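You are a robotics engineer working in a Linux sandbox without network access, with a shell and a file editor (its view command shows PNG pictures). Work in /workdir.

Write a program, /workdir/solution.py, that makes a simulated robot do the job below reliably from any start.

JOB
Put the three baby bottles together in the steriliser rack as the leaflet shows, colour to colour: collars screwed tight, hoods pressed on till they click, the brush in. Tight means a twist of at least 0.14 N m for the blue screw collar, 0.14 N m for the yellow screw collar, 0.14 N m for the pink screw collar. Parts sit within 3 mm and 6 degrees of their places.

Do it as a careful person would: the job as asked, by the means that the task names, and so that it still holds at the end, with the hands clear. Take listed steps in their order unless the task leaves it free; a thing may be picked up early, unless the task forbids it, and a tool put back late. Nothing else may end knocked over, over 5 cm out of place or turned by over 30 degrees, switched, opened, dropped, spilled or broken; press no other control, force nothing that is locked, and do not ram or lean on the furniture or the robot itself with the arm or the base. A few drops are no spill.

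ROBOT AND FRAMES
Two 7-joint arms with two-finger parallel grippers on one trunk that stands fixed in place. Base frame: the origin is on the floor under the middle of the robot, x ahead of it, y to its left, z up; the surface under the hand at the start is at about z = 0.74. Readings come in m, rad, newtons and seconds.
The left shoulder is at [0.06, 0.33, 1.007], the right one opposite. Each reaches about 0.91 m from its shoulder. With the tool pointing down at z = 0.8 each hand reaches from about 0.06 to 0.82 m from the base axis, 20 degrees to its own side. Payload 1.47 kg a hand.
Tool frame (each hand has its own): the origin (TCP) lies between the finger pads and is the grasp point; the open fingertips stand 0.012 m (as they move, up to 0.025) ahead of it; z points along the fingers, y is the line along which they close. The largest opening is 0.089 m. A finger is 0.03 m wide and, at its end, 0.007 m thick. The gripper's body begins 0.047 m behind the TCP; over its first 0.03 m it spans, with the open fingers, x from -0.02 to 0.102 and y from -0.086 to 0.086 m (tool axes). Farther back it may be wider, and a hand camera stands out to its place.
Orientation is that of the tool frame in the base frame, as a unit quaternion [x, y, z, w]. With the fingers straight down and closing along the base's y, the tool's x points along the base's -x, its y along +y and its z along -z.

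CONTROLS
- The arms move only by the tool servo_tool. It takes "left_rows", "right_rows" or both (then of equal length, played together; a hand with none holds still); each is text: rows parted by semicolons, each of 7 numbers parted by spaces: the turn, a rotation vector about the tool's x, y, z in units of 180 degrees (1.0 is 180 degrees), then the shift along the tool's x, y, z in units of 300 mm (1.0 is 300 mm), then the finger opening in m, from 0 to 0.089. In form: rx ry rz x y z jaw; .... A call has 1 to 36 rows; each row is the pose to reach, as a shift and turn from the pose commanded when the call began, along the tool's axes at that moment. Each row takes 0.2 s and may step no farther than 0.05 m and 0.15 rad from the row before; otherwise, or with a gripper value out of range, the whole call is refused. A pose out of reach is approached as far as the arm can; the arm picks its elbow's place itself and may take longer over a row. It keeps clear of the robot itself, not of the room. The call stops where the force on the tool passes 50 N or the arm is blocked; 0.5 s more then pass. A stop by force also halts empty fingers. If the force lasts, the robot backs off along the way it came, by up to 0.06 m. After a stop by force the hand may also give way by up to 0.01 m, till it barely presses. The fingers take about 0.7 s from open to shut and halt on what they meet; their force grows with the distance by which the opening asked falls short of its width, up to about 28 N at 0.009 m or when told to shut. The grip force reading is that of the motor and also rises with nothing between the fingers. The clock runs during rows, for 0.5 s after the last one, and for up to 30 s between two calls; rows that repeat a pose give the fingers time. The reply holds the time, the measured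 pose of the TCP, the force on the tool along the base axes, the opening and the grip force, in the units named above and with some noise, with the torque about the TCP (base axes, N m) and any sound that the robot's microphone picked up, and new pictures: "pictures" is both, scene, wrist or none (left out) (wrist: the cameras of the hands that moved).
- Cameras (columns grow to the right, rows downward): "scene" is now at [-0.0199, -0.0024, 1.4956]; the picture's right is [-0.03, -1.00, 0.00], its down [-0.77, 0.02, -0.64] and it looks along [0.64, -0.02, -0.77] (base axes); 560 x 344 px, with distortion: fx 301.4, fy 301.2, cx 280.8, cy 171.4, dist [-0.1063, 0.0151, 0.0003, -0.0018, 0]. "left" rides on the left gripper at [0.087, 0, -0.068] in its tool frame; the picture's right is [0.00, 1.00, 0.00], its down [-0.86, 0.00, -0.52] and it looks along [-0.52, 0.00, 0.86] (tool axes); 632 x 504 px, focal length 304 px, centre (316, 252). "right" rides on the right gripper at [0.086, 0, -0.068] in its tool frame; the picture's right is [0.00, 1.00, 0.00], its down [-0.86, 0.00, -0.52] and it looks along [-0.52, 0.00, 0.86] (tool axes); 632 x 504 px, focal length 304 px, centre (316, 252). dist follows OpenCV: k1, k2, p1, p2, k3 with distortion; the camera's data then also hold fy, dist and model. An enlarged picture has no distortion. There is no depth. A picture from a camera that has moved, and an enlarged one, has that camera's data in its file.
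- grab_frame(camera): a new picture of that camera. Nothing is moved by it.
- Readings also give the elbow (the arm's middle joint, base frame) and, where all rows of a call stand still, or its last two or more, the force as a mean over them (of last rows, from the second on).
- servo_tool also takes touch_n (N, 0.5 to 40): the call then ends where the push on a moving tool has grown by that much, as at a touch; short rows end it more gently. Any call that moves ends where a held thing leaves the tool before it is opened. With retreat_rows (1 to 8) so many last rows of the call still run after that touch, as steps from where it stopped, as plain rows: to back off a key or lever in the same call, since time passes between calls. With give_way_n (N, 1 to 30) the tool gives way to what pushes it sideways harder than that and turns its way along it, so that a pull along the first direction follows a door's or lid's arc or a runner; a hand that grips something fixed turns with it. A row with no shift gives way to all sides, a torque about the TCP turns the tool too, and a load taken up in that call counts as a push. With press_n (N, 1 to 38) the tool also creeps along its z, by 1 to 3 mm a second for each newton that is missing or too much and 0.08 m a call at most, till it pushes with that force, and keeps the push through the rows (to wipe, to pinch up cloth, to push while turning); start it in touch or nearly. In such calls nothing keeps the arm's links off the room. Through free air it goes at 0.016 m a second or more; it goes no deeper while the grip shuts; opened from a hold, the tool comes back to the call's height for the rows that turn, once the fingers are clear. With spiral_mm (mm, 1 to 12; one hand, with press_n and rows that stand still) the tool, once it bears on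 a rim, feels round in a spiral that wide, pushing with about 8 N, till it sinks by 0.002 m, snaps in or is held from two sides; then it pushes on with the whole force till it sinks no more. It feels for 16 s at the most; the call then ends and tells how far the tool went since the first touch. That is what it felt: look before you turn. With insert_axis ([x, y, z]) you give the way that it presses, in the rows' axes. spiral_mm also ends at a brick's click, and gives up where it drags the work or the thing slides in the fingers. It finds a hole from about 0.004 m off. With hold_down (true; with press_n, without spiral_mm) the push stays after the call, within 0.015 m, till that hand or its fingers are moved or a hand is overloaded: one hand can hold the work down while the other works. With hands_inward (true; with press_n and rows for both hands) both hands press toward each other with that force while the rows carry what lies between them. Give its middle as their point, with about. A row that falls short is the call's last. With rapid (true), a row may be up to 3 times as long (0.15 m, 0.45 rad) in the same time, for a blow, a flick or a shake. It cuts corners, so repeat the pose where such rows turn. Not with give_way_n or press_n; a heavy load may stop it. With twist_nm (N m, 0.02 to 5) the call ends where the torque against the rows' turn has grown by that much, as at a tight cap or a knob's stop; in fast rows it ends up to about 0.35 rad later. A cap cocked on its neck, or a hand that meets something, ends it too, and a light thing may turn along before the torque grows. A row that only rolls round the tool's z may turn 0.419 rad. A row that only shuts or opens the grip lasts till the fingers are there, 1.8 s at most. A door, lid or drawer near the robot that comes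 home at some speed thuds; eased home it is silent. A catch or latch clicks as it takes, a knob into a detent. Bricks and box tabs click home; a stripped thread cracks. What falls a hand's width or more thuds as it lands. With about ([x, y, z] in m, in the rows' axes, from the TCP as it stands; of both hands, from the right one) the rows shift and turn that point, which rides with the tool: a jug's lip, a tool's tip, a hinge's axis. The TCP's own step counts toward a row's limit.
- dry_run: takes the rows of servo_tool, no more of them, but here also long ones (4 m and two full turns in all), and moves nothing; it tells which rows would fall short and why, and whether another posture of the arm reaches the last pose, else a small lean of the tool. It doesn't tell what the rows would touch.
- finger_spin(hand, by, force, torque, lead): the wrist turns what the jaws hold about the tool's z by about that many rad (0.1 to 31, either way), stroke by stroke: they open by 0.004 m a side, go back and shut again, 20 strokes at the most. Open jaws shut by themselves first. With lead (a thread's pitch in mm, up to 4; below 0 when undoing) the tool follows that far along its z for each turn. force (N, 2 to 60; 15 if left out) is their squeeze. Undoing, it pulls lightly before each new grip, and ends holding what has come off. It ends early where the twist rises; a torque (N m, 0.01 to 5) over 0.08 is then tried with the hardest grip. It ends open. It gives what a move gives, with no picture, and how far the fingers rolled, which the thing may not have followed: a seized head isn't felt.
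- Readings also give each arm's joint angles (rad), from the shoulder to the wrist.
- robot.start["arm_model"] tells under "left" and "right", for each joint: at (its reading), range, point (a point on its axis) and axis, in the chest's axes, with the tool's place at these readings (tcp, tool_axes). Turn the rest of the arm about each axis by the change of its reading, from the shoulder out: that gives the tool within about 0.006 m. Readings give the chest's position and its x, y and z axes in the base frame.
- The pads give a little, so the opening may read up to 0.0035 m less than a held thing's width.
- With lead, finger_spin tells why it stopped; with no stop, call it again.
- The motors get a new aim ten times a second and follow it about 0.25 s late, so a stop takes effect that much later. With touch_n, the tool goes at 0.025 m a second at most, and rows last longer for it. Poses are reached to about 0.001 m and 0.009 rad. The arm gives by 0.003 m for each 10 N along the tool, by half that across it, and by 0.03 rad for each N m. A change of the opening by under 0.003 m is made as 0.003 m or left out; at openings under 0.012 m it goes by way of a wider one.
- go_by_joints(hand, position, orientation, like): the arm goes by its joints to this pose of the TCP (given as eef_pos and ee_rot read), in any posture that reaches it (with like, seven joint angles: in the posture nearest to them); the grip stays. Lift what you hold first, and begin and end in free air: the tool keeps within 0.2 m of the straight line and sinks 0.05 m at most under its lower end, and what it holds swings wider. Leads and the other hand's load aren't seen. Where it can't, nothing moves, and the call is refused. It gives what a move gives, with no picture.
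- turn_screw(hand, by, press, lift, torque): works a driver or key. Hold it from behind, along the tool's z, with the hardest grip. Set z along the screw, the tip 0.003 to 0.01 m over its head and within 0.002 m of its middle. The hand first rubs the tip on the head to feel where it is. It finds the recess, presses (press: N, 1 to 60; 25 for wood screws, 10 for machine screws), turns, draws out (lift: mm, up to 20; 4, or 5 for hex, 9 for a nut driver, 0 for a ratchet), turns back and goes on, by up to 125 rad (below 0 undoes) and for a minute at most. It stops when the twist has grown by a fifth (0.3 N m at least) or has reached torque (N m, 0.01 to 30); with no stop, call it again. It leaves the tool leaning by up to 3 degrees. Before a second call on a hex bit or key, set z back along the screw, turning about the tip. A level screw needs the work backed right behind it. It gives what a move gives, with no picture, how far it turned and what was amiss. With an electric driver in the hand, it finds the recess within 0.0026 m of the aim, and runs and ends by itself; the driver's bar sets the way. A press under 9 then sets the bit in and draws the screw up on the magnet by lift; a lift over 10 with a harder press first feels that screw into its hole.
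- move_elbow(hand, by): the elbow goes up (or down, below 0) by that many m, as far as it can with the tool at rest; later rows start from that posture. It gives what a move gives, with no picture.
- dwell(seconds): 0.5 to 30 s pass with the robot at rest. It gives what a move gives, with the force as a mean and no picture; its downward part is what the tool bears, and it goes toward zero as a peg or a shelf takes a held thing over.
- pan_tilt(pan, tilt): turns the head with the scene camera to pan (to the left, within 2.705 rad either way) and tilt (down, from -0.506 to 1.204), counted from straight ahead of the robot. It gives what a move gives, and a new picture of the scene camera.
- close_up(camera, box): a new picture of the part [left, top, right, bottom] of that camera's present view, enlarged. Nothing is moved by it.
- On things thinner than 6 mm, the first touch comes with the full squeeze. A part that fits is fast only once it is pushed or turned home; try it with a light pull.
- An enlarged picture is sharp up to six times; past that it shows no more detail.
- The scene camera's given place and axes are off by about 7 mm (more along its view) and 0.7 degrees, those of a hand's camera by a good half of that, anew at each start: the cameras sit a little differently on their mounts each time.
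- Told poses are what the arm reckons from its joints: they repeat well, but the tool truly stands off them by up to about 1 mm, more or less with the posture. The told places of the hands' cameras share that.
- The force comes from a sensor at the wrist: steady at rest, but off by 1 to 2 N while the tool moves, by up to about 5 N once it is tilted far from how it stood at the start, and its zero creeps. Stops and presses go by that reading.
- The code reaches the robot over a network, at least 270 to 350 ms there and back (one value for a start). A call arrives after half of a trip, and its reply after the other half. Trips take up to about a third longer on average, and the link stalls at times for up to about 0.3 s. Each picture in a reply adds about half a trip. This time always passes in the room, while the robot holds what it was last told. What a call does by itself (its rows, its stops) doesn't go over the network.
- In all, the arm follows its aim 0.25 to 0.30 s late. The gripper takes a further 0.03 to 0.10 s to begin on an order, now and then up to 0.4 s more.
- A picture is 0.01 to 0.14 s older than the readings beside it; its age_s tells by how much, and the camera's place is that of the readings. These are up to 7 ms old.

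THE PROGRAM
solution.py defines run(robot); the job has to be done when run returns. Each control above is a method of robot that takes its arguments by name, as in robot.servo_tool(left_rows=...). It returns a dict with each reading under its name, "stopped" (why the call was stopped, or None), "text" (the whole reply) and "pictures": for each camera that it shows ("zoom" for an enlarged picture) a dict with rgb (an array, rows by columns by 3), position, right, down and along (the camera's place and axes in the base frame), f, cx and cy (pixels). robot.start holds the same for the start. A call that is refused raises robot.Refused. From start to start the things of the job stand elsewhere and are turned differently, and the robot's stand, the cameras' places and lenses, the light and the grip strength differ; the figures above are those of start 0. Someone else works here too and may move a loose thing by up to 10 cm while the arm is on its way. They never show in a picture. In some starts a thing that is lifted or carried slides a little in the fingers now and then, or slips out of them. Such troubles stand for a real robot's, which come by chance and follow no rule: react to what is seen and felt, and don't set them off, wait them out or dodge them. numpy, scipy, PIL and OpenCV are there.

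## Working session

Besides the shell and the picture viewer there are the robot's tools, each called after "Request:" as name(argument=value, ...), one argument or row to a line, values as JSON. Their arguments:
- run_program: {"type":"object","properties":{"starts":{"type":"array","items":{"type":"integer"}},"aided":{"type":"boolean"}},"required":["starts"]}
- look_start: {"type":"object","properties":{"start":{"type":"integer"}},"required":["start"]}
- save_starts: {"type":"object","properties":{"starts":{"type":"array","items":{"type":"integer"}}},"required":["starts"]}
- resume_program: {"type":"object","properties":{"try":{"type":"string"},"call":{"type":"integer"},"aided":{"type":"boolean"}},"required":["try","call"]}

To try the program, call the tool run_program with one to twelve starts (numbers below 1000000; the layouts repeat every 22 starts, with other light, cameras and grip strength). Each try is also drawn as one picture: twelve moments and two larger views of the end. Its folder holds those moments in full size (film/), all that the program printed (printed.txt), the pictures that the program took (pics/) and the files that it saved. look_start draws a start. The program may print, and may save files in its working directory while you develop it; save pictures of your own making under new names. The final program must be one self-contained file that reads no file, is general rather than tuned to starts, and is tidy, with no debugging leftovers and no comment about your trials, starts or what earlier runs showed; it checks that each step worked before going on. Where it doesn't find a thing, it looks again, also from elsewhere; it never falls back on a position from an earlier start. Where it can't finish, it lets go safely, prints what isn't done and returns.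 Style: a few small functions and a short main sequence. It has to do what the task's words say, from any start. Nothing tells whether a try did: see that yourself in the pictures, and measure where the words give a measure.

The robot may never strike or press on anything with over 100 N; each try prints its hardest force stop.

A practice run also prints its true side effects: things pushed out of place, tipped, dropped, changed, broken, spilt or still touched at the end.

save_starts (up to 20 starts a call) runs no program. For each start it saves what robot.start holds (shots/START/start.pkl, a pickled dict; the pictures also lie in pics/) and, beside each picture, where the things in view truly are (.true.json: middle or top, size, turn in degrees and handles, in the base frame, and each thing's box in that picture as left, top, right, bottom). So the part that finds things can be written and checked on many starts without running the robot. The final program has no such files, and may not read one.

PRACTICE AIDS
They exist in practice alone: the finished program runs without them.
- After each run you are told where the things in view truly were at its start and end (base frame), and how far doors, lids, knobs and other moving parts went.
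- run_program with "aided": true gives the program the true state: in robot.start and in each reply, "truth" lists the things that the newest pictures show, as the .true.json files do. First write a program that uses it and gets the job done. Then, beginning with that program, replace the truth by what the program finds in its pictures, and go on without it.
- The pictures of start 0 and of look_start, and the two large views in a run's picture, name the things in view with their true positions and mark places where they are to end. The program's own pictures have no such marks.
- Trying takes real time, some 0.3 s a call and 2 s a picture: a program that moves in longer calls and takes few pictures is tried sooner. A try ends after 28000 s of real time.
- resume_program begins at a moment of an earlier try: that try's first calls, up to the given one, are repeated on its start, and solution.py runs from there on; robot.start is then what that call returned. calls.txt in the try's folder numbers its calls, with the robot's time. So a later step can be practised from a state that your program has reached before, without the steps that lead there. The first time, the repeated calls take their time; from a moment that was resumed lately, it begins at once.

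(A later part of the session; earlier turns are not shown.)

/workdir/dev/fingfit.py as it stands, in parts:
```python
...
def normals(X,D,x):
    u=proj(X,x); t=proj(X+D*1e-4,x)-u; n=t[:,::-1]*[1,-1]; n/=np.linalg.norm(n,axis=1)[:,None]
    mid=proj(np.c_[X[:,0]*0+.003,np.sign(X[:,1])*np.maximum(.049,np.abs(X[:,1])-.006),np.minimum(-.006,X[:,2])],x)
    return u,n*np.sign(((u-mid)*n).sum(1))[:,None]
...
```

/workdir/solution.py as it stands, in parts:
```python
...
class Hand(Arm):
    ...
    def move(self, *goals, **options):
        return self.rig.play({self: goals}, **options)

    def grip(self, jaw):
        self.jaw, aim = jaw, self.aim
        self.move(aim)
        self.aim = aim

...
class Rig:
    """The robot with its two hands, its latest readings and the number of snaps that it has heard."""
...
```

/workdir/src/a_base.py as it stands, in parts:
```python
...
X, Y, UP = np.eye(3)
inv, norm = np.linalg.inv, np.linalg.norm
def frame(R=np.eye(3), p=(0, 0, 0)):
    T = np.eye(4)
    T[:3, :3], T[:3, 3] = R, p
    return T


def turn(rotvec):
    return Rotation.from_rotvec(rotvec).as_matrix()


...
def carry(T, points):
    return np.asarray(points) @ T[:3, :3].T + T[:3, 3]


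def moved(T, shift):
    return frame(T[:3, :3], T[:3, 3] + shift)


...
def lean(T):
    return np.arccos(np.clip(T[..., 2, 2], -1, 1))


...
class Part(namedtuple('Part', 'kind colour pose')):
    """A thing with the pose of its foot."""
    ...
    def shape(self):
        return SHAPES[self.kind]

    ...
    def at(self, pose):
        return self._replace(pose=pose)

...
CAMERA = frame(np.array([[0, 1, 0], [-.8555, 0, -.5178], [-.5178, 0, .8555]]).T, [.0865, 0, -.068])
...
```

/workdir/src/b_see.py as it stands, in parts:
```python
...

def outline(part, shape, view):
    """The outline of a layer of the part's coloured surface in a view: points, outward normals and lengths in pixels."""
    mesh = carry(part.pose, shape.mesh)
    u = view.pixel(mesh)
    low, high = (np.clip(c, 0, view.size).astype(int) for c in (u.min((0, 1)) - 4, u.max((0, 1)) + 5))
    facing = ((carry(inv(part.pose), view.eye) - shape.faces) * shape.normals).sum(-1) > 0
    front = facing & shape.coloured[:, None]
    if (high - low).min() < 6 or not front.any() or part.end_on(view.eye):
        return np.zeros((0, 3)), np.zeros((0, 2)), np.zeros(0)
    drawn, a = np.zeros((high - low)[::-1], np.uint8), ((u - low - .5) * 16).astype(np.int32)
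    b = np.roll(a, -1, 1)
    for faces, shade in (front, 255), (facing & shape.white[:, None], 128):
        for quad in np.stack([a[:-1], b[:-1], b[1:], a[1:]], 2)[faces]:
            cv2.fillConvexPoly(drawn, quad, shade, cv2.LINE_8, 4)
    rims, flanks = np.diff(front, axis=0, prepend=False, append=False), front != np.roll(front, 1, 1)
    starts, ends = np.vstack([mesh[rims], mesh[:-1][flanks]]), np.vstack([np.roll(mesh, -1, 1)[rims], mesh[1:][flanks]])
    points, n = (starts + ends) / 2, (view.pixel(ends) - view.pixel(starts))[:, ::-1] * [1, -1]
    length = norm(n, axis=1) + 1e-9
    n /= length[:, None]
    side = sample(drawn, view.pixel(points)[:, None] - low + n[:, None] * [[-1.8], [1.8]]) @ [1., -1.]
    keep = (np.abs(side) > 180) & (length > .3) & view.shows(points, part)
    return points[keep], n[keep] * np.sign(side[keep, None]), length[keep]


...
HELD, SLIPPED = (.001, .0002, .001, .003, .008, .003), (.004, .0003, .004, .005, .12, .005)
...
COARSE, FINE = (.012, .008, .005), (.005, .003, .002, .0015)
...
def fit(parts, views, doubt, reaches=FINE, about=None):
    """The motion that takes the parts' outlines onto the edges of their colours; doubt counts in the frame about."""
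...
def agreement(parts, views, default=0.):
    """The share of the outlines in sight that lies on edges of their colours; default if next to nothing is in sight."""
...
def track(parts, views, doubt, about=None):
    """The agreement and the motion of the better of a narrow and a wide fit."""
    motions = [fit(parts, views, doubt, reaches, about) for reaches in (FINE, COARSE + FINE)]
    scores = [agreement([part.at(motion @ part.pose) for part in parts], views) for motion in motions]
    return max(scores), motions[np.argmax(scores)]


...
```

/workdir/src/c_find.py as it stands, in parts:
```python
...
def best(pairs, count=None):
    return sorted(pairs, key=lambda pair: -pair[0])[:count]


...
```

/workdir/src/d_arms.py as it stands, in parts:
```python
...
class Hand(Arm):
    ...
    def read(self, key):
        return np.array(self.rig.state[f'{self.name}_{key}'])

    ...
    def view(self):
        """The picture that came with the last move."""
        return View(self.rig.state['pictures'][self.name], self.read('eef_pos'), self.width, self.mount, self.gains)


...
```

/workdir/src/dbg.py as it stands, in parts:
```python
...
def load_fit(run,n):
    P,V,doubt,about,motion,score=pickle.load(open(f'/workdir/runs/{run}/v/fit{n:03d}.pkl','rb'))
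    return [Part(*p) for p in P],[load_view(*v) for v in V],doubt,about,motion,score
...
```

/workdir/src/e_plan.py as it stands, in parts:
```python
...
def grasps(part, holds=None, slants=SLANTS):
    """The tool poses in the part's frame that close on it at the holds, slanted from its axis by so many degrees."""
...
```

View /workdir/v.png

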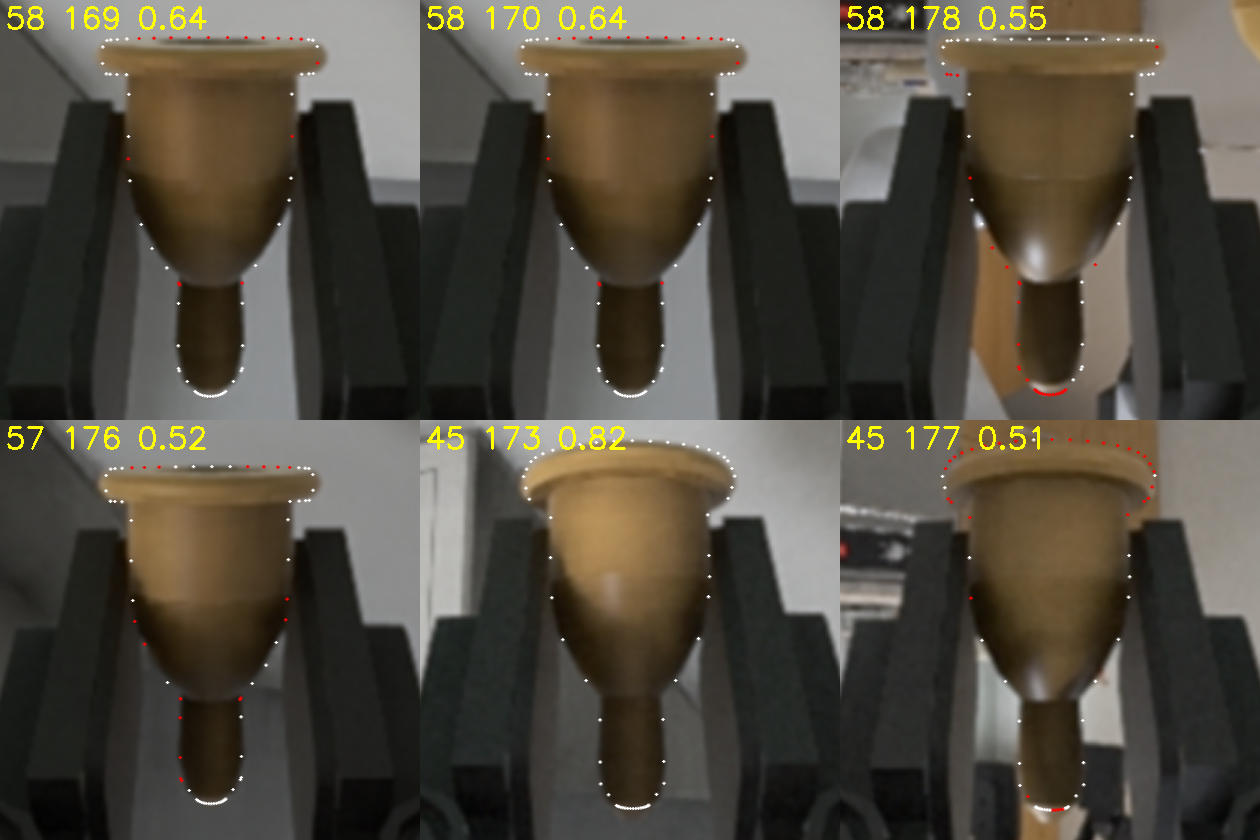

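```bash
cd /workdir; cat > dev/squash.py <<'E'
import glob,re,os
D=[]
for run in sorted(glob.glob('/workdir/runs/04[567]*')):
    name=os.path.basename(run); ns=[int(m) for m in re.findall(r'fit(\d+) held '+KIND_,open(run+'/trace.txt').read())][::4]
    for n in ns:
        P,V,doubt,about,motion,score=load_fit(name,n); v=V[0]; p=P[0]
        T=[t for t in v.truth or [] if t['name'].endswith(KIND_.split()[-1])]
        if not T: continue
        s=np.linalg.det(p.pose[:3,:3]); held=inv(v.tool@np.diag([1,s,1,1]))@p.pose
        t=min(T,key=lambda t:norm(p.middle-t['centre']))
        if norm(p.middle-t['centre'])>.01: continue
        D.append((name,n,v,p.at(held),s,np.array(t['centre']),t.get('tilt')))
D=D[::STEP]
ang=np.array([np.degrees(np.arccos((lambda e:e[2]/norm(e))(carry(inv(v.tool@h.pose),v.eye)-UP*.02))) for _,_,v,h,*_ in D])
print(len(D),'squash',np.percentile([d[4] for d in D],[0,50,100]),'angles',np.histogram(ang,[0,20,45,60,75,100,180])[0])
for give,bulge in OPTS:
    E=[];S=[];TT=[]
    for name,n,v,h,s,c,tilt in D:
        s2=min(s+give,1); sh=v.tool@np.diag([1+bulge*(1-s2),s2,1,1]); p=h.at(sh@h.pose)
        # keep the middle where it was
        p=p.at(moved(p.pose,carry(v.tool,h.middle)-p.middle))
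        m=fit([p],[v],SLIPPED,FINE,v.tool); q=p.at(m@p.pose); S.append(agreement([q],[v])); E.append((q.middle-c)@v.tool[:3,:3]*1000)
    E=np.array(E);S=np.array(S); out=f'{give:.2f} {bulge:.1f}'
    for lo,hi in((0,45),(45,70),(70,100),(100,180)):
        k=(ang>=lo)&(ang<hi)
        if k.any(): out+=f' | n{k.sum()} s{S[k].mean():.2f} m{np.round(E[k].mean(0),1)} r{np.sqrt((E[k]**2).sum(1).mean()):.1f}'
    print(out,flush=True)
E
(echo "KIND_='teat';STEP=1;OPTS=[(0,0),(.03,0),(.06,0),(.09,0),(.03,.3),(.06,.3),(.03,.6),(.06,.6),(.03,1)]"; cat dev/squash.py)|src/py
```

```text
296 squash [0.69   0.6933 1.0133] angles [  3  62 141  20  41  29]
0.00 0.0 | n65 s0.56 m[-0.4  0.  -0. ] r1.5 | n158 s0.66 m[-0.3 -0.2  0.1] r1.3 | n44 s0.63 m[ 0.4 -0.  -0.2] r1.5 | n29 s0.64 m[ 0.9  0.  -1. ] r2.0
0.03 0.0 | n65 s0.55 m[-1.1  0.1  0.8] r2.2 | n158 s0.65 m[-1.3 -0.2  1.1] r2.1 | n44 s0.63 m[-1.6 -0.   2. ] r2.9 | n29 s0.67 m[-1.  -0.   1.3] r2.0
0.06 0.0 | n65 s0.55 m[-1.7  0.1  1.4] r2.9 | n158 s0.66 m[-2.1 -0.2  2. ] r3.2 | n44 s0.62 m[-2.9 -0.1  3.5] r4.9 | n29 s0.66 m[-2.9 -0.   3.7] r4.8
0.09 0.0 | n65 s0.53 m[-2.3  0.   2. ] r3.7 | n158 s0.64 m[-2.9 -0.1  2.8] r4.3 | n44 s0.59 m[-4.1 -0.1  4.9] r6.6 | n29 s0.62 m[-4.6 -0.1  5.8] r7.6
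0.03 0.3 | n65 s0.55 m[-3.3  0.   2.4] r4.4 | n158 s0.65 m[-3.8 -0.2  2.9] r5.0 | n44 s0.61 m[-3.7 -0.   3.3] r5.3 | n29 s0.63 m[-2.9 -0.   2.6] r4.2
0.06 0.3 | n65 s0.55 m[-3.5  0.   2.7] r5.0 | n158 s0.67 m[-4.2 -0.2  3.4] r5.7 | n44 s0.61 m[-5.4 -0.   5.3] r7.8 | n29 s0.65 m[-4.8 -0.   5. ] r7.0
0.03 0.6 | n65 s0.55 m[-5.4  0.   3.9] r7.1 | n158 s0.63 m[-6.4 -0.2  4.8] r8.2 | n44 s0.58 m[-5.3 -0.   4.4] r7.2 | n29 s0.58 m[-4.6 -0.   3.9] r6.4
0.06 0.6 | n65 s0.55 m[-5.4  0.   4.1] r7.4 | n158 s0.66 m[-6.5 -0.2  5. ] r8.5 | n44 s0.60 m[-7.2 -0.   6.5] r9.9 | n29 s0.63 m[-6.6 -0.   6.2] r9.3
0.03 1.0 | n65 s0.53 m[-8.2 -0.   5.8] r10.6 | n158 s0.59 m[-9.7 -0.2  7.2] r12.3 | n44 s0.52 m[-4.6 -0.   4.1] r8.1 | n29 s0.49 m[-5.5 -0.   4.7] r8.4
```

```bash
cd /workdir; grep -n "^#17[5-7]" runs/047_start58/trace.txt | cut -c1-250; sed -n 176,179p runs/047_start58/calls.txt | cut -c1-150; cat > /tmp/exp.py <<'E'

def run(robot):
    np.set_printoptions(precision=1, suppress=True, linewidth=200)
    import pickle
    c = pickle.load(open('/workdir/runs/047_start58/ck_0165.pkl', 'rb'))
    class R: start = c['start']
    rig = Rig(R); rig.robot, rig.state = robot, robot.start
    for h in rig.hands: h.aim = h.pose
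    h = rig.hands[0]; h.jaw = 0; home = h.aim.copy()
    def tell(tag):
        h.move(h.aim, look=True); T = rig.state['truth']
        near = lambda n: min((t for t in T if t['name'].endswith(n)), key=lambda t: norm(np.subtract(t['centre'], h.pose[:3, 3])))
        t, b = near('teat'), near('blue baby bottle') if any('blue baby' in t['name'] for t in T) else dict(centre=[.5425, .2482, .816])
        d = (np.subtract(t['centre'], b['centre']) - [0, 0, .081]) * 1000
        print(tag, 'rel', d, 'tilt', t.get('tilt'), 'tool', (h.pose - home)[:3, 3] * 1000, 'w', h.width, h.read('finger_force'), 'F', h.read('ft_force'), rig.state['text'].partition('heard')[2][:20], flush=True)
        return d
    d0 = tell('start')
    for jaw in (.018, .021, .024):
        h.grip(jaw); d0 = tell(f'jaw {jaw}')
    ax = home[:3, 2] * [1, 1, 0]; ax /= norm(ax); ay = np.cross(UP, ax)
    for a, b in [(0, 0), (1.5, 0), (-1.5, 0), (0, 1.5), (2.5, 0), (-2.5, 0), (0, -2.5), (3.5, 0), (-3.5, 0)]:
        top = moved(h.aim, (a * ax + b * ay - d0 * [1, 1, 0]) / 1000); top[2, 3] = home[2, 3]
        h.move(top); tell(f'  over {a} {b}')
        s = h.move(moved(top, -UP * .024), touch_n=3); tell(f'   down {s}')
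        h.move(top, stride=.01); d0 = tell('   up')
E
cat src/[a-z]_*.py /tmp/exp.py > solution.py
```

```text
392:#175 t=520.9 real=704 servo {'pictures': 'wrist', 'left_rows': 3, 'touch_n': 6} p=[0.5514, 0.2594, 0.9313] F=[-1.0, -1.1, 0.1] M=[0.11, -0.09, 0.14] w=0.0207 g=27.9 q=[-0.18, 0.6, 0.03, 1.47, 0.62, 1.76, 0.72] 
398:#176 t=524.6 real=712 servo {'left_rows': 1, 'touch_n': 6} p=[0.5514, 0.2596, 0.9313] F=[-1.0, -1.2, 0.1] M=[0.12, -0.09, 0.14] w=0.0207 g=28.0 q=[-0.18, 0.6, 0.03, 1.47, 0.62, 1.76, 0.72] 
399:#177 t=526.2 real=714 servo {'left_rows': 1, 'touch_n': 6} p=[0.5512, 0.2594, 0.9227] F=[-1.1, -1.1, 0.6] M=[0.15, -0.13, 0.15] w=0.0207 g=27.6 q=[-0.18, 0.6, 0.03, 1.48, 0.62, 1.74, 0.71] stopped in row 1 (left hand): the force on the tool chang
176 524.6 s servo_tool
177 526.2 s servo_tool
178 527.6 s servo_tool
179 529.9 s servo_tool
```

Request:
resume_program(
  try="047_start58",
  call=176,
  aided=true,
)

```text
start 58: the program ran to its end; ended at 615 s after 61 calls; force stops 0; side effects: none; picture: runs/048_start58/film.png
truly, at the start (base frame, m): blue baby bottle middle [0.721, -0.022, 0.808], turned -168.0 degrees; vent tube middle [0.608, 0.419, 0.766], turned 98.0 degrees; rubber teat middle [0.794, 0.489, 0.767], turned -91.0 degrees; yellow baby bottle middle [0.684, 0.519, 0.808], turned 34.0 degrees; vent tube middle [0.562, 0.567, 0.777], turned 59.0 degrees; rubber teat middle [0.439, 0.22, 0.767], turned 156.0 degrees; pink baby bottle middle [0.746, -0.226, 0.808], turned 136.0 degrees; vent tube middle [0.453, 0.306, 0.777], turned 79.0 degrees; rubber teat middle [0.748, 0.207, 0.773], turned -175.0 degrees; teat brush middle [0.74, -0.116, 0.808], turned -40.0 degrees; blue screw collar middle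 [0.446, -0.044, 0.763], turned 43.0 degrees; blue bottle hood middle [0.478, 0.42, 0.773], turned -7.0 degrees; yellow screw collar middle [0.577, -0.198, 0.766], turned -35.0 degrees; yellow bottle hood middle [0.623, -0.122, 0.773], turned 90.0 degrees; pink screw collar middle [0.581, -0.041, 0.766], turned 30.0 degrees; pink bottle hood middle [0.72, 0.403, 0.773], turned -101.0 degrees
truly, at the end (base frame, m): blue baby bottle middle [0.543, 0.248, 0.816], turned -150.0 degrees; vent tube middle [0.543, 0.248, 0.851], turned -35.0 degrees; rubber teat middle [0.586, 0.319, 0.764], turned 2.0 degrees; yellow baby bottle middle [0.543, 0.154, 0.816], turned -11.0 degrees; rubber teat middle [0.544, 0.153, 0.897], turned 94.0 degrees; pink baby bottle middle [0.543, 0.058, 0.816], turned 160.0 degrees; vent tube middle [0.543, 0.058, 0.851], turned 20.0 degrees; rubber teat middle [0.544, 0.058, 0.897], turned -164.0 degrees; teat brush middle [0.605, 0.106, 0.816], turned -1.0 degrees; blue screw collar middle [0.446, -0.044, 0.763], turned 43.0 degrees; blue bottle hood middle [0.478, 0.42, 0.773], turned -7.0 degrees; yellow screw collar middle [0.577, -0.198, 0.766], turned -35.0 degrees; yellow bottle hood middle [0.623, -0.122, 0.773], turned 90.0 degrees; pink screw collar middle [0.581, -0.041, 0.766], turned 30.0 degrees; pink bottle hood middle [0.72, 0.403, 0.773], turned -101.0 degrees; steriliser rack middle [0.565, 0.153, 0.77], turned -90.0 degrees
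 up rel [  43.   71. -133.] tilt 111 tool [-0.6 95.6 -0.8] w 0.024 0.0 F [-0.9 -1.1  0.1] 
  over 1.5 0 rel [  1. -95.   0.] tilt 0 tool [-44.8  23.2  -0.5] w 0.024 0.0 F [-1.  -1.   0.3] 
   down False rel [  1. -95.   0.] tilt 0 tool [-45.2  23.2 -24.2] w 0.024 0.1 F [-0.8 -1.2  0.5] 
   up rel [  1. -95.   0.] tilt 0 tool [-44.4  23.   -0.2] w 0.024 0.1 F [-0.9 -1.   0.4] 
  over -1.5 0 rel [  43.   71. -133.] tilt 111 tool [-44.7 119.5   0.3] w 0.024 0.0 F [-0.6 -1.2  0.2] 
   down False rel [  43.   71. -133.] tilt 111 tool [-44.6 119.6 -24.3] w 0.024 0.0 F [-1.  -1.1  0.3] 
   up rel [  43.   71. -133.] tilt 111 tool [-44.8 119.4   0.1] w 0.024 0.1 F [-0.8 -1.   0.4] 
  over 0 1.5 rel [  1. -95.   0.] tilt 0 tool [-86.6  47.8   0. ] w 0.024 0.1 F [-0.8 -0.9  0.3] 
   down False rel [  1. -95.   0.] tilt 0 tool [-86.4  47.8 -23.6] w 0.024 0.0 F [-0.9 -1.4  0.2] 
   up rel [  1. -95.   0.] tilt 0 tool [-86.4  47.5  -0.1] w 0.024 0.1 F [-1.  -1.4  0.2] 
  over 2.5 0 rel [  43.   71. -133.] tilt 111 tool [-88.5 140.7  -0.4] w 0.024 0.0 F [-0.9 -1.3  0.2] 
   down False rel [  43.   71. -133.] tilt 111 tool [-89.1 140.6 -23.6] w 0.024 0.1 F [-0.8 -1.1  0.1] 
   up rel [  43.   71. -133.] tilt 111 tool [-89.1 140.2   0.1] w 0.024 0.2 F [-0.9 -0.9  0.2] 
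  over -2.5 0 rel [  1. -95.   0.] tilt 0 tool [-130.4   72.     0. ] w 0.024 0.0 F [-1.  -1.4  0.3] 
   down False rel [  1. -95.   0.] tilt 0 tool [-130.8   72.   -23.6] w 0.024 0.1 F [-0.5 -1.2  0.3] 
   up rel [  1. -95.   0.] tilt 0 tool [-130.1   71.9   -0.2] w 0.024 0.1 F [-0.8 -1.3  0.4] 
  over 0 -2.5 rel [  43.   71. -133.] tilt 111 tool [-133.5  168.     0.3] w 0.024 0.0 F [-0.5 -1.5  0.3] 
   down False rel [  43.   71. -133.] tilt 111 tool [-133.2  168.3  -23.8] w 0.024 0.1 F [-0.9 -1.2  0.5] 
   up rel [  43.   71. -133.] tilt 111 tool [-133.3  168.2    0. ] w 0.024 0.0 F [-0.8 -1.2  0.2] 
  over 3.5 0 rel [  1. -95.   0.] tilt 0 tool [-178.8   94.8   -0.2] w 0.024 0.0 F [-0.7 -1.1  0.4] 
   down False rel [  43.   71. -133.] tilt 111 tool [-178.4   94.1  -23.6] w 0.024 0.0 F [-0.7 -1.3  0.5] 
   up rel [  1. -95.   0.] tilt 0 tool [-178.5   94.2    0.1] w 0.024 0.0 F [-0.8 -1.4 -0.1] 
  over -3.5 0 rel [  43.   71. -133.] tilt 111 tool [-177.4  192.2    0.6] w 0.024 0.0 F [-0.8 -1.4  0.3] 
   down False rel [  43.   71. -133.] tilt 111 tool [-177.5  192.3  -23.5] w 0.024 0.1 F [-0.9 -1.1  0.5] 
   up rel [  43.   71. -133.] tilt 111 tool [-177.3  192.1    0.8] w 0.024 0.0 F [-0.8 -1.2  0.1]
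```

```bash
cd /workdir; head -9 runs/048_start58/printed.txt
```

```text
start rel [ 2.  2. 22.] tilt 3 tool [0. 0. 0.] w 0.0207 28.3 F [-1.1 -1.1  0. ] 
jaw 0.018 rel [ 2.  2. 22.] tilt 3 tool [0. 0. 0.] w 0.0224 15.8 F [-1.  -1.2  0.1] 
jaw 0.021 rel [ 2.  2. 22.] tilt 3 tool [ 0.  -0.1  0. ] w 0.0236 10.2 F [-1.  -1.1  0. ] 
jaw 0.024 rel [  1. -95.   0.] tilt 0 tool [ 0.  -0.1  0. ] w 0.024 0.2 F [-1.  -1.1  0.1] 
  over 0 0 rel [  43.   71. -133.] tilt 111 tool [-1.2 95.3 -0.5] w 0.024 0.1 F [-1.  -1.2  0.2] 
   down False rel [  43.   71. -133.] tilt 111 tool [ -0.9  95.5 -24.2] w 0.024 0.1 F [-1.1 -0.9  0.3] 
   up rel [  43.   71. -133.] tilt 111 tool [-0.6 95.6 -0.8] w 0.024 0.0 F [-0.9 -1.1  0.1] 
  over 1.5 0 rel [  1. -95.   0.] tilt 0 tool [-44.8  23.2  -0.5] w 0.024 0.0 F [-1.  -1.   0.3] 
   down False rel [  1. -95.   0.] tilt 0 tool [-45.2  23.2 -24.2] w 0.024 0.1 F [-0.8 -1.2  0.5] 
```

```bash
cd /workdir; for r in 044 045 046 047; do python3 dev/vents.py $r teat; done > /tmp/teats.txt; python3 - <<'E'
import re,numpy as np
R=[]
for l in open('/tmp/teats.txt'):
    m=re.search(r'sl\s*(\d+) short\s*(\S+) held\[(\S+) (\S+)\] \S+/(\d+) rack\[(\S+) (\S+)\]',l)
    if not m: continue
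    sl,sh,a,b,t,c,d=map(float,m.groups())
    if not 8<sh<18: continue
    R.append((sl,np.hypot(a-c,b-d),np.hypot(a,b),np.hypot(c,d),t,'!!' in l,l.split()[0]))
for lo,hi in((0,10),(10,40),(40,70),(70,120)):
    r=[x for x in R if lo<=x[0]<hi]; e=np.array([x[1:4] for x in r])
    print(lo,hi,len(r),'rel',np.round(np.percentile(e[:,0],[50,90,100]),1),'held',np.round(np.percentile(e[:,1],[50,100]),1),'rack',np.round(np.percentile(e[:,2],[50,100]),1),'fails',[(x[6],x[0],round(x[1],1),x[4]) for x in r if x[5]], 'ok>2',[(x[0],round(x[1],1)) for x in r if not x[5] and x[1]>2])
E
```

```text
0 10 57 rel [  1.    1.4 188.2] held [0.7 2.1] rack [  0.8 188.7] fails [] ok>2 [(0.0, np.float64(92.7)), (0.0, np.float64(188.2))]
10 40 31 rel [1.1 1.5 2.3] held [0.5 1.7] rack [0.9 2.1] fails [] ok>2 [(17.0, np.float64(2.3))]
40 70 10 rel [0.7 2.7 3.6] held [0.8 2.2] rack [1.1 2.8] fails [('46/34', 58.0, np.float64(2.2), 2.0), ('46/36', 56.0, np.float64(2.5), 1.0), ('47/57', 54.0, np.float64(3.6), 3.0), ('47/58', 52.0, np.float64(2.5), 3.0)] ok>2 []
70 120 8 rel [ 1.4  5.1 12.6] held [1.6 2.3] rack [ 1.9 10.6] fails [('44/12', 99.0, np.float64(12.6), 2.0)] ok>2 []
```

```bash
cd /workdir; sed -i 's/for jaw in (.018, .021, .024):/for jaw in (.018, .021):/; s/^        h.move(top); tell/        if abs(d0[:2]).max() > 8: break\n        h.move(top); tell/' /tmp/exp.py; sed -i "s/near('blue baby bottle') if any('blue baby' in t\['name'\] for t in T) else dict(centre=\[.5425, .2482, .816\])/dict(centre=[.543, .248, .816])/" /tmp/exp.py; cat src/[a-z]_*.py /tmp/exp.py > solution.py
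```

```text
(no output)
```

Request:
resume_program(
  try="047_start58",
  call=176,
  aided=true,
)

```text
start 58: the program ran to its end; ended at 605 s after 59 calls; force stops 0; side effects: baby teat0 is still touched; picture: runs/049_start58/film.png
truly, at the start (base frame, m): blue baby bottle middle [0.721, -0.022, 0.808], turned -168.0 degrees; vent tube middle [0.608, 0.419, 0.766], turned 98.0 degrees; rubber teat middle [0.794, 0.489, 0.767], turned -91.0 degrees; yellow baby bottle middle [0.684, 0.519, 0.808], turned 34.0 degrees; vent tube middle [0.562, 0.567, 0.777], turned 59.0 degrees; rubber teat middle [0.439, 0.22, 0.767], turned 156.0 degrees; pink baby bottle middle [0.746, -0.226, 0.808], turned 136.0 degrees; vent tube middle [0.453, 0.306, 0.777], turned 79.0 degrees; rubber teat middle [0.748, 0.207, 0.773], turned -175.0 degrees; teat brush middle [0.74, -0.116, 0.808], turned -40.0 degrees; blue screw collar middle [0.446, -0.044, 0.763], turned 43.0 degrees; blue bottle hood middle [0.478, 0.42, 0.773], turned -7.0 degrees; yellow screw collar middle [0.577, -0.198, 0.766], turned -35.0 degrees; yellow bottle hood middle [0.623, -0.122, 0.773], turned 90.0 degrees; pink screw collar middle [0.581, -0.041, 0.766], turned 30.0 degrees; pink bottle hood middle [0.72, 0.403, 0.773], turned -101.0 degrees
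truly, at the end (base frame, m): blue baby bottle middle [0.543, 0.248, 0.816], turned -150.0 degrees; vent tube middle [0.544, 0.248, 0.851], turned -35.0 degrees; rubber teat middle [0.545, 0.252, 0.919], turned 162.0 degrees; yellow baby bottle middle [0.543, 0.153, 0.816], turned -11.0 degrees; vent tube middle [0.543, 0.153, 0.851], turned -10.0 degrees; rubber teat middle [0.544, 0.153, 0.897], turned 94.0 degrees; pink baby bottle middle [0.543, 0.058, 0.816], turned 160.0 degrees; vent tube middle [0.543, 0.058, 0.851], turned 20.0 degrees; rubber teat middle [0.544, 0.058, 0.897], turned -164.0 degrees; teat brush middle [0.605, 0.106, 0.816], turned -1.0 degrees; blue screw collar middle [0.446, -0.044, 0.763], turned 43.0 degrees; blue bottle hood middle [0.478, 0.42, 0.773], turned -7.0 degrees; yellow screw collar middle [0.577, -0.198, 0.766], turned -35.0 degrees; yellow bottle hood middle [0.623, -0.122, 0.773], turned 90.0 degrees; pink screw collar middle [0.581, -0.041, 0.766], turned 30.0 degrees; pink bottle hood middle [0.72, 0.403, 0.773], turned -101.0 degrees
9.8 F [-1.  -1.2  0.1] 
  over 0 0 rel [ 0.  1. 22.] tilt 3 tool [-1.3 -1.6 -0.1] w 0.0236 9.1 F [-0.7 -1.1  0.3] 
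   down True rel [ 1.  1. 13.] tilt 1 tool [-1.4 -1.8 -9.1] w 0.0236 9.4 F [-1.2 -1.1  0.4] 
   up rel [-1.  1. 22.] tilt 1 tool [-2.6 -2.2  0.1] w 0.0236 10.4 F [-1.1 -0.9  0. ] 
  over 1.5 0 rel [ 0. -1. 22.] tilt 1 tool [-2.1 -3.9  0. ] w 0.0236 9.5 F [-1.2 -1.   0.4] 
   down True rel [ 0. -2. 13.] tilt 1 tool [-2. -4. -9.] w 0.0236 10.0 F [-1.  -0.9  0.1] 
   up rel [ 0. -2. 22.] tilt 1 tool [-1.9 -4.3  0. ] w 0.0236 9.9 F [-0.8 -1.1  0.3] 
  over -1.5 0 rel [ 1.  2. 22.] tilt 1 tool [-0.5 -0.6  0.1] w 0.0236 10.5 F [-1.3 -1.3  0.4] 
   down True rel [ 2.  3. 13.] tilt 7 tool [-1.  -1.5 -9.4] w 0.0304 28.0 F [-0.9 -1.   0. ] 
   up rel [ 2.  4. 23.] tilt 7 tool [-1.4 -0.1  0.3] w 0.0304 27.7 F [-1.  -1.   0.3] 
  over 0 1.5 rel [ 1. -2. 23.] tilt 7 tool [-1.9 -5.4  0.4] w 0.0299 28.3 F [-0.8 -1.3  0.3] 
   down True rel [ 1. -2. 14.] tilt 7 tool [-1.8 -5.5 -9.1] w 0.0299 28.3 F [-0.9 -1.1  0.3] 
   up rel [ 2. -1. 23.] tilt 7 tool [-1.4 -5.3  0. ] w 0.0299 27.8 F [-1.  -0.8  0.1] 
  over 2.5 0 rel [-2. -2. 23.] tilt 7 tool [-4.9 -6.4  0. ] w 0.0299 27.8 F [-0.7 -1.1  0.4] 
   down True rel [-3. -3. 14.] tilt 4 tool [-5.4 -6.7 -8.6] w 0.0299 27.7 F [-0.9 -1.   0.1] 
   up rel [-3. -3. 23.] tilt 4 tool [-5.7 -6.7  0. ] w 0.0299 27.9 F [-0.6 -1.3  0.1] 
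  over -2.5 0 rel [ 1.  1. 23.] tilt 4 tool [-1.7 -2.   0. ] w 0.0299 28.1 F [-0.9 -1.2  0. ] 
   down True rel [ 2.  1. 10.] tilt 5 tool [ -1.1  -2.1 -13. ] w 0.0299 28.1 F [-0.7 -1.1  0.1] 
   up rel [ 2.  2. 23.] tilt 5 tool [-0.9 -1.9 -0.1] w 0.0299 27.7 F [-0.7 -1.2  0.2] 
  over 0 -2.5 rel [-2.  2. 23.] tilt 5 tool [-5.  -2.   0.1] w 0.0299 27.2 F [-0.6 -1.3  0.1] 
   down True rel [-2.  1. 14.] tilt 5 tool [-4.8 -2.2 -9.3] w 0.0299 28.0 F [-0.8 -1.1  0.5] 
   up rel [-2.  1. 23.] tilt 4 tool [-4.4 -2.3  0.4] w 0.0299 27.8 F [-0.6 -1.2  0.3] 
  over 3.5 0 rel [-2. -3. 23.] tilt 4 tool [-4.5 -6.7  0.3] w 0.0299 27.4 F [-0.7 -1.2  0. ] 
   down True rel [-2. -3. 14.] tilt 1 tool [-5.  -6.  -9.1] w 0.0299 27.9 F [-0.6 -1.   0.3] 
   up rel [-2. -4. 23.] tilt 2 tool [-4.3 -6.8 -0.1] w 0.0299 28.1 F [-0.6 -1.1  0.3] 
  over -3.5 0 rel [ 2.  4. 23.] tilt 2 tool [-0.3  0.6 -0.4] w 0.0299 27.6 F [-0.9 -1.5  0.2] 
   down True rel [ 2.  3. 13.] tilt 2 tool [ -0.5   0.1 -10.2] w 0.0299 27.9 F [-0.7 -1.   0.9] 
   up rel [ 2.  4. 22.] tilt 2 tool [-0.7  1.2 -0.6] w 0.0299 28.2 F [-0.7 -1.   0.3]
```

```bash
cd /workdir; src/py <<'E'
for run,n in [('047_start58',169),('047_start57',176),('047_start45',173)]:
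    P,V,doubt,about,motion,score=load_fit(run,n); v=V[0]; q=P[0].at(motion@P[0].pose)
    print(run,'eye in part',carry(inv(q.pose),v.eye),'axis in tool',(inv(v.tool)@q.pose)[:3,2],'foot',(inv(v.tool)@q.pose)[:3,3],'tool z',v.tool[:3,2],'tool x',v.tool[:3,0],'axis',q.pose[:3,2])
for g in grasps(Part('teat','orange',np.eye(4))):
    e=(g.pose@CAMERA)[:3,3]; print(g.width,round(180-np.degrees(lean(g.pose))),g.cost,np.round(e,3),round(np.degrees(np.arctan2(norm(e[:2]),e[2]))))
E
```

```text
047_start58 eye in part [-0.1135 -0.0252  0.0025] axis in tool [-0.791   0.0001 -0.6118] foot [ 0.0182 -0.0002  0.0303] tool z [ 0.4481 -0.192  -0.8731] tool x [-0.8709  0.1267 -0.4748] axis [0.4148 0.0173 0.9097]
047_start57 eye in part [-0.1043  0.0612  0.0021] axis in tool [-0.8139  0.0004 -0.5811] foot [ 0.0196 -0.0002  0.0292] tool z [ 0.2642 -0.4195 -0.8684] tool x [-0.8793  0.2652 -0.3957] axis [0.5622 0.0282 0.8265]
047_start45 eye in part [-0.1202  0.0053  0.0207] axis in tool [-0.7177 -0.0002 -0.6963] foot [0.0174 0.0001 0.03  ] tool z [ 0.1366 -0.3391 -0.9308] tool x [-0.891   0.3687 -0.2651] axis [ 0.5443 -0.0287  0.8384]
0.03 0 0.0 [0.086 0.    0.102] 40
0.03 15 0.0 [0.064 0.    0.122] 28
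0.03 15 0.0 [-0.103 -0.     0.077] 53
0.03 30 0.4 [0.036 0.    0.136] 15
0.03 30 0.0 [-0.114 -0.     0.049] 67
0.03 45 0.4 [0.005 0.    0.143] 2
0.03 45 0.0 [-0.118 -0.     0.02 ] 80
0.03 60 0.4 [-0.028  0.     0.141] 11
0.03 60 0.0 [-0.114 -0.    -0.009] 94
0.03 75 0.4 [-0.06   0.     0.131] 25
0.03 75 0.0 [-0.104 -0.    -0.037] 109
0.03 90 0.0 [-0.088  0.     0.112] 38
0.03 90 0.0 [-0.088 -0.    -0.061] 125
0.03 105 0.0 [-0.11   0.     0.085] 52
0.03 105 0.0 [-0.065 -0.    -0.082] 142
0.03 120 0.0 [-0.124  0.     0.053] 67
0.03 120 0.4 [-0.037 -0.    -0.096] 159
0.03 97 0.0 [-0.099  0.     0.1  ] 45
0.03 97 0.0 [-0.078 -0.    -0.072] 133
0.011 0 1.0 [0.086 0.    0.125] 35
0.011 15 1.0 [0.061 0.    0.144] 23
0.011 15 1.0 [-0.106 -0.     0.1  ] 47
0.011 30 1.4 [0.031 0.    0.156] 11
0.011 30 1.0 [-0.119 -0.     0.07 ] 60
0.011 45 1.4 [-0.001  0.     0.16 ] 0
0.011 45 1.0 [-0.123 -0.     0.038] 73
```

```bash
cd /workdir; cat > dev/graze.py <<'E'
import glob,re,os,inspect as I
src=open('/workdir/src/b_see.py').read(); a=src.index('def outline'); b=src.index('Edges =')
code=src[a:b].replace("facing = ((carry(inv(part.pose), view.eye) - shape.faces) * shape.normals).sum(-1) > 0","rays=carry(inv(part.pose), view.eye) - shape.faces; facing = (rays * shape.normals).sum(-1) > TH*norm(rays,axis=-1)*norm(shape.normals,axis=-1)*(np.abs(shape.normals[...,2])>.99*norm(shape.normals,axis=-1))")
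exec(code)
D=[]
for run in sorted(glob.glob('/workdir/runs/04[567]*')):
    name=os.path.basename(run); ns=[int(m) for m in re.findall(r'fit(\d+) held teat',open(run+'/trace.txt').read())][::4]
    for n in ns:
        P,V,doubt,about,motion,score=load_fit(name,n); v=V[0]; p=P[0]
        T=[t for t in v.truth or [] if t['name'].endswith('teat')]
        if not T: continue
        t=min(T,key=lambda t:norm(p.middle-t['centre']))
        e=carry(inv(p.pose),v.eye)
        if norm(p.middle-t['centre'])>.01 or e[2]>.035: continue
        D.append((name,n,v,p,np.array(t['centre']),t.get('tilt'),e[2]))
for name,n,v,p,c,tilt,ez in D:
    out=f'{name[1:3]}/{name[-2:]} {n} ez{ez*1000:4.0f} t{tilt:3d} pre {np.round((p.middle-c)@v.tool[:3,:3]*1000,1)[::2]} {np.degrees(lean(p.pose)):.0f}'
    for TH in (0,.1,.2):
        R=[]
        for tl in (0,-.2,.2):
            pp=p.at(v.tool@frame(turn(Y*tl))@inv(v.tool)@p.pose); s,m=track([pp],[v],SLIPPED,v.tool); R.append((s,pp.at(m@pp.pose)))
        s,q=best(R)[0]; out+=f' | {s:.2f} {np.round((q.middle-c)@v.tool[:3,:3]*1000,1)[::2]} {np.degrees(lean(q.pose)):.0f} ez{carry(inv(q.pose),v.eye)[2]*1000:.0f}'
    print(out.replace('  ',' '),flush=True)
E
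cat dev/graze.py|src/py
```

```text
45/12 163 ez -79 t111 pre [ 0. -0.7] 111 | 0.80 [ 0.8 -1.7] 114 ez-83 | 0.80 [ 0.8 -1.7] 114 ez-83 | 0.80 [ 0.8 -1.7] 114 ez-83
45/12 167 ez -83 t 3 pre [ 1.2 -1.5] 0 | 0.78 [ 1.4 -2. ] 0 ez-82 | 0.78 [ 1.4 -2. ] 0 ez-82 | 0.78 [ 1.4 -2. ] 0 ez-82
45/12 172 ez -82 t 3 pre [ 1. -2.] 0 | 0.49 [ 3. -2.9] 1 ez-82 | 0.49 [ 3. -2.9] 1 ez-82 | 0.49 [ 3. -2.9] 1 ez-82
45/23 145 ez 22 t 31 pre [ 2.8 -1.6] 33 | 0.75 [1.7 1.1] 34 ez20 | 0.75 [1.7 1.1] 34 ez20 | 0.73 [2.5 0.6] 36 ez16
45/23 149 ez 20 t 3 pre [1.4 0.6] 0 | 0.55 [3. 0.1] 8 ez6 | 0.54 [0.8 1.6] 1 ez18 | 0.54 [2. 0.8] 5 ez12
45/23 154 ez 20 t 3 pre [1.6 0.9] 0 | 0.60 [1.3 1.3] 13 ez47 | 0.59 [1.7 0.9] 12 ez46 | 0.59 [1.7 0.9] 12 ez46
45/23 163 ez -67 t111 pre [-0. -1.1] 111 | 0.71 [-0.1 -0.6] 115 ez-72 | 0.71 [-0.1 -0.6] 115 ez-72 | 0.71 [-0.1 -0.6] 115 ez-72
45/23 167 ez -70 t 3 pre [ 1.6 -1.3] 0 | 0.73 [ 1.4 -1. ] 1 ez-71 | 0.73 [ 1.4 -1. ] 1 ez-71 | 0.73 [ 1.4 -1. ] 1 ez-71
45/23 172 ez -70 t 3 pre [ 0.9 -1.9] 0 | 0.45 [ 1.7 -0.6] 4 ez-75 | 0.45 [ 1.7 -0.6] 4 ez-75 | 0.45 [ 1.7 -0.6] 4 ez-75
46/34 153 ez -5 t 18 pre [-1.2 1.5] 18 | 0.54 [-0.3 0.3] 15 ez0 | 0.63 [ 1. -0.6] 21 ez-9 | 0.62 [ 1.2 -0.7] 21 ez-10
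46/34 157 ez -2 t 2 pre [ 0.2 -0.2] 0 | 0.71 [ 0.5 -0.6] 0 ez-1 | 0.74 [ 1.4 -1.1] 1 ez-2 | 0.74 [ 1.4 -1.1] 1 ez-2
46/34 162 ez -2 t 2 pre [0.7 0.1] 0 | 0.67 [-0.4 0.7] 2 ez2 | 0.78 [ 1.4 -0.5] 3 ez-7 | 0.78 [ 1.6 -0.7] 3 ez-8
46/34 195 ez -68 t111 pre [ 0.5 -0.3] 111 | 0.75 [0.5 0.2] 115 ez-73 | 0.75 [0.5 0.2] 115 ez-73 | 0.75 [0.5 0.2] 115 ez-73
46/34 199 ez -73 t 3 pre [ 0.1 -0.5] 0 | 0.79 [ 0.5 -1.4] 1 ez-71 | 0.79 [ 0.5 -1.4] 1 ez-71 | 0.79 [ 0.5 -1.4] 1 ez-71
46/34 204 ez -72 t 3 pre [ 0.7 -1.4] 0 | 0.45 [ 2.8 -3. ] 0 ez-70 | 0.45 [ 2.8 -3. ] 0 ez-70 | 0.45 [ 2.8 -3. ] 0 ez-70
46/36 163 ez -6 t 28 pre [-0.3 -0.1] 31 | 0.68 [-0.4 -0. ] 28 ez1 | 0.71 [ 0.6 -0.8] 30 ez-4 | 0.71 [ 0.6 -0.8] 30 ez-4
46/36 167 ez  2 t 1 pre [-0.9 -0.3] 0 | 0.65 [ 0.1 -1.3] 1 ez0 | 0.68 [ 1. -1.8] 4 ez-4 | 0.68 [ 1. -1.8] 4 ez-4
46/36 172 ez  1 t 1 pre [-0.5 -0.6] 0 | 0.57 [ 0.4 -1.2] 1 ez1 | 0.59 [ 0.8 -1.4] 3 ez-4 | 0.59 [ 0.8 -1.4] 3 ez-4
46/38 195 ez 26 t 23 pre [ 0.7 -0.8] 25 | 0.67 [0.1 0.7] 24 ez30 | 0.67 [0.2 0.6] 24 ez30 | 0.67 [0.1 0.7] 24 ez30
46/38 199 ez 28 t 3 pre [-0.1 0.3] 0 | 0.69 [ 2.8 -1.6] 7 ez14 | 0.70 [ 1.8 -0.8] 5 ez18 | 0.65 [ 1.6 -0.9] 4 ez20
46/38 204 ez 28 t 3 pre [0.4 0.3] 0 | 0.64 [ 1.2 -0.8] 1 ez27 | 0.64 [ 1.1 -0.8] 0 ez27 | 0.65 [ 1.1 -0.8] 1 ez27
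46/42 163 ez 21 t 24 pre [-1.1 0.4] 23 | 0.77 [-1.1 0.6] 24 ez19 | 0.77 [-1.1 0.6] 24 ez19 | 0.70 [-0.9 0.6] 25 ez18
46/42 167 ez 19 t 1 pre [-0.7 0.6] 0 | 0.80 [ 0.5 -0.7] 1 ez17 | 0.82 [ 1.3 -1.2] 3 ez14 | 0.80 [ 1.3 -1.2] 3 ez14
46/42 172 ez 19 t 1 pre [-0.2 -0.4] 0 | 0.80 [ 0.1 -0.7] 0 ez18 | 0.80 [ 0.3 -0.8] 1 ez17 | 0.79 [ 0.9 -1.1] 2 ez15
47/45 173 ez 22 t 30 pre [ 0.5 -0.2] 32 | 0.82 [0.6 0.1] 34 ez19 | 0.82 [0.7 0.1] 34 ez19 | 0.76 [0.5 0.2] 34 ez19
47/45 177 ez 21 t 3 pre [-0.3 0.8] 0 | 0.52 [0.5 0.3] 4 ez28 | 0.56 [ 2.8 -1.4] 3 ez15 | 0.50 [ 1.9 -0.7] 1 ez19
47/45 208 ez -72 t111 pre [ 0.5 -0.5] 111 | 0.71 [0.2 0.1] 116 ez-78 | 0.71 [0.2 0.1] 116 ez-78 | 0.71 [0.2 0.1] 116 ez-78
47/45 212 ez -75 t 3 pre [0.7 2. ] 0 | 0.76 [ 1. -0.8] 0 ez-74 | 0.76 [ 1. -0.8] 0 ez-74 | 0.76 [ 1. -0.8] 0 ez-74
47/45 217 ez -75 t 3 pre [ 0.3 -0.7] 0 | 0.52 [ 1.8 -1.3] 3 ez-76 | 0.52 [ 1.8 -1.3] 3 ez-76 | 0.52 [ 1.8 -1.3] 3 ez-76
47/56 191 ez -72 t111 pre [-0.6 -1.1] 111 | 0.72 [-0.2 -0.8] 115 ez-78 | 0.72 [-0.2 -0.8] 115 ez-78 | 0.72 [-0.2 -0.8] 115 ez-78
47/56 195 ez -78 t 4 pre [ 0.3 -0.2] 0 | 0.74 [ 0. -0.2] 1 ez-77 | 0.74 [ 0. -0.2] 1 ez-77 | 0.74 [ 0. -0.2] 1 ez-77
47/56 200 ez -78 t 4 pre [-0.3 -0.6] 0 | 0.41 [ 0.5 -0.1] 2 ez-80 | 0.41 [ 0.5 -0.1] 2 ez-80 | 0.41 [ 0.5 -0.1] 2 ez-80
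47/57 175 ez -9 t 37 pre [-0.3 0.5] 39 | 0.52 [-1.3 1.4] 34 ez2 | 0.61 [-0.2 0.5] 39 ez-9 | 0.65 [ 3.3 -1.7] 42 ez-13
47/57 179 ez  2 t 3 pre [-1.2 0.6] 0 | 0.51 [ 0.3 -0.8] 2 ez-1 | 0.62 [ 1.4 -1.3] 5 ez-7 | 0.63 [ 1.4 -1.3] 5 ez-7
47/57 184 ez  1 t 3 pre [-1.9 0.6] 0 | 0.50 [-0.9 -0.2] 3 ez-4 | 0.49 [ 0. -0.1] 7 ez-11 | 0.63 [ 3. -1.9] 10 ez-15
47/57 201 ez -84 t111 pre [-1.1 -0.7] 113 | 0.76 [ 0.3 -1.9] 114 ez-84 | 0.76 [ 0.3 -1.9] 114 ez-84 | 0.76 [ 0.3 -1.9] 114 ez-84
47/57 213 ez -74 t111 pre [-0.7 -0.3] 112 | 0.74 [ 0.7 -1.5] 114 ez-75 | 0.74 [ 0.7 -1.5] 114 ez-75 | 0.74 [ 0.7 -1.5] 114 ez-75
47/57 217 ez -74 t 2 pre [ 1.2 -2.2] 0 | 0.73 [-0.1 0.3] 4 ez-80 | 0.73 [-0.1 0.3] 4 ez-80 | 0.73 [-0.1 0.3] 4 ez-80
47/57 222 ez -75 t 2 pre [ 0.2 -1.4] 0 | 0.45 [ 1.5 -0.9] 4 ez-79 | 0.45 [ 1.5 -0.9] 4 ez-79 | 0.45 [ 1.5 -0.9] 4 ez-79
47/58 169 ez -12 t 27 pre [ 0.6 -0.5] 32 | 0.64 [-1.3 0.8] 25 ez3 | 0.78 [ 1.3 -1. ] 31 ez-9 | 0.78 [ 1.6 -1.1] 31 ez-9
47/58 173 ez  3 t 3 pre [-1.7 0.8] 0 | 0.61 [-0.5 -0.2] 1 ez0 | 0.66 [ 0.8 -0.9] 5 ez-6 | 0.66 [ 0.8 -0.9] 5 ez-6
47/58 178 ez  3 t 3 pre [-1.2 1. ] 0 | 0.53 [-1.4 1.1] 0 ez2 | 0.64 [ 0.8 -0.3] 5 ez-7 | 0.64 [ 1.2 -0.5] 6 ez-8
47/58 195 ez -81 t115 pre [-0.8 4. ] 112 | 0.82 [ 1.2 -1.4] 116 ez-82 | 0.82 [ 1.2 -1.4] 116 ez-82 | 0.82 [ 1.2 -1.4] 116 ez-82
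47/58 207 ez -72 t111 pre [-0.4 -0.4] 112 | 0.73 [ 1. -1.5] 114 ez-72 | 0.73 [ 1. -1.5] 114 ez-72 | 0.73 [ 1. -1.5] 114 ez-72
47/58 211 ez -73 t 3 pre [ 1.2 -1.8] 0 | 0.60 [ 2.2 -1.5] 2 ez-74 | 0.60 [ 2.2 -1.5] 2 ez-74 | 0.60 [ 2.2 -1.5] 2 ez-74
47/58 216 ez -72 t 3 pre [ 1.2 -1.6] 0 | 0.40 [3.1 0.3] 9 ez-80 | 0.40 [3.1 0.3] 9 ez-80 | 0.40 [3.1 0.3] 9 ez-80
47/60 177 ez 19 t 23 pre [ 0.5 -0.8] 25 | 0.71 [-0.6 1.1] 24 ez22 | 0.71 [-0.6 1.1] 24 ez22 | 0.64 [-0.1 1. ] 26 ez19
47/60 181 ez 20 t 2 pre [-0.5 0.3] 0 | 0.64 [ 1.7 -0.6] 5 ez11 | 0.62 [ 1. -0.1] 4 ez14 | 0.63 [0.5 0.2] 2 ez16
47/60 186 ez 20 t 2 pre [-0.3 0.9] 0 | 0.66 [-0.  0.8] 1 ez19 | 0.66 [-0.  0.8] 1 ez19 | 0.66 [0.6 0.4] 3 ez15
```

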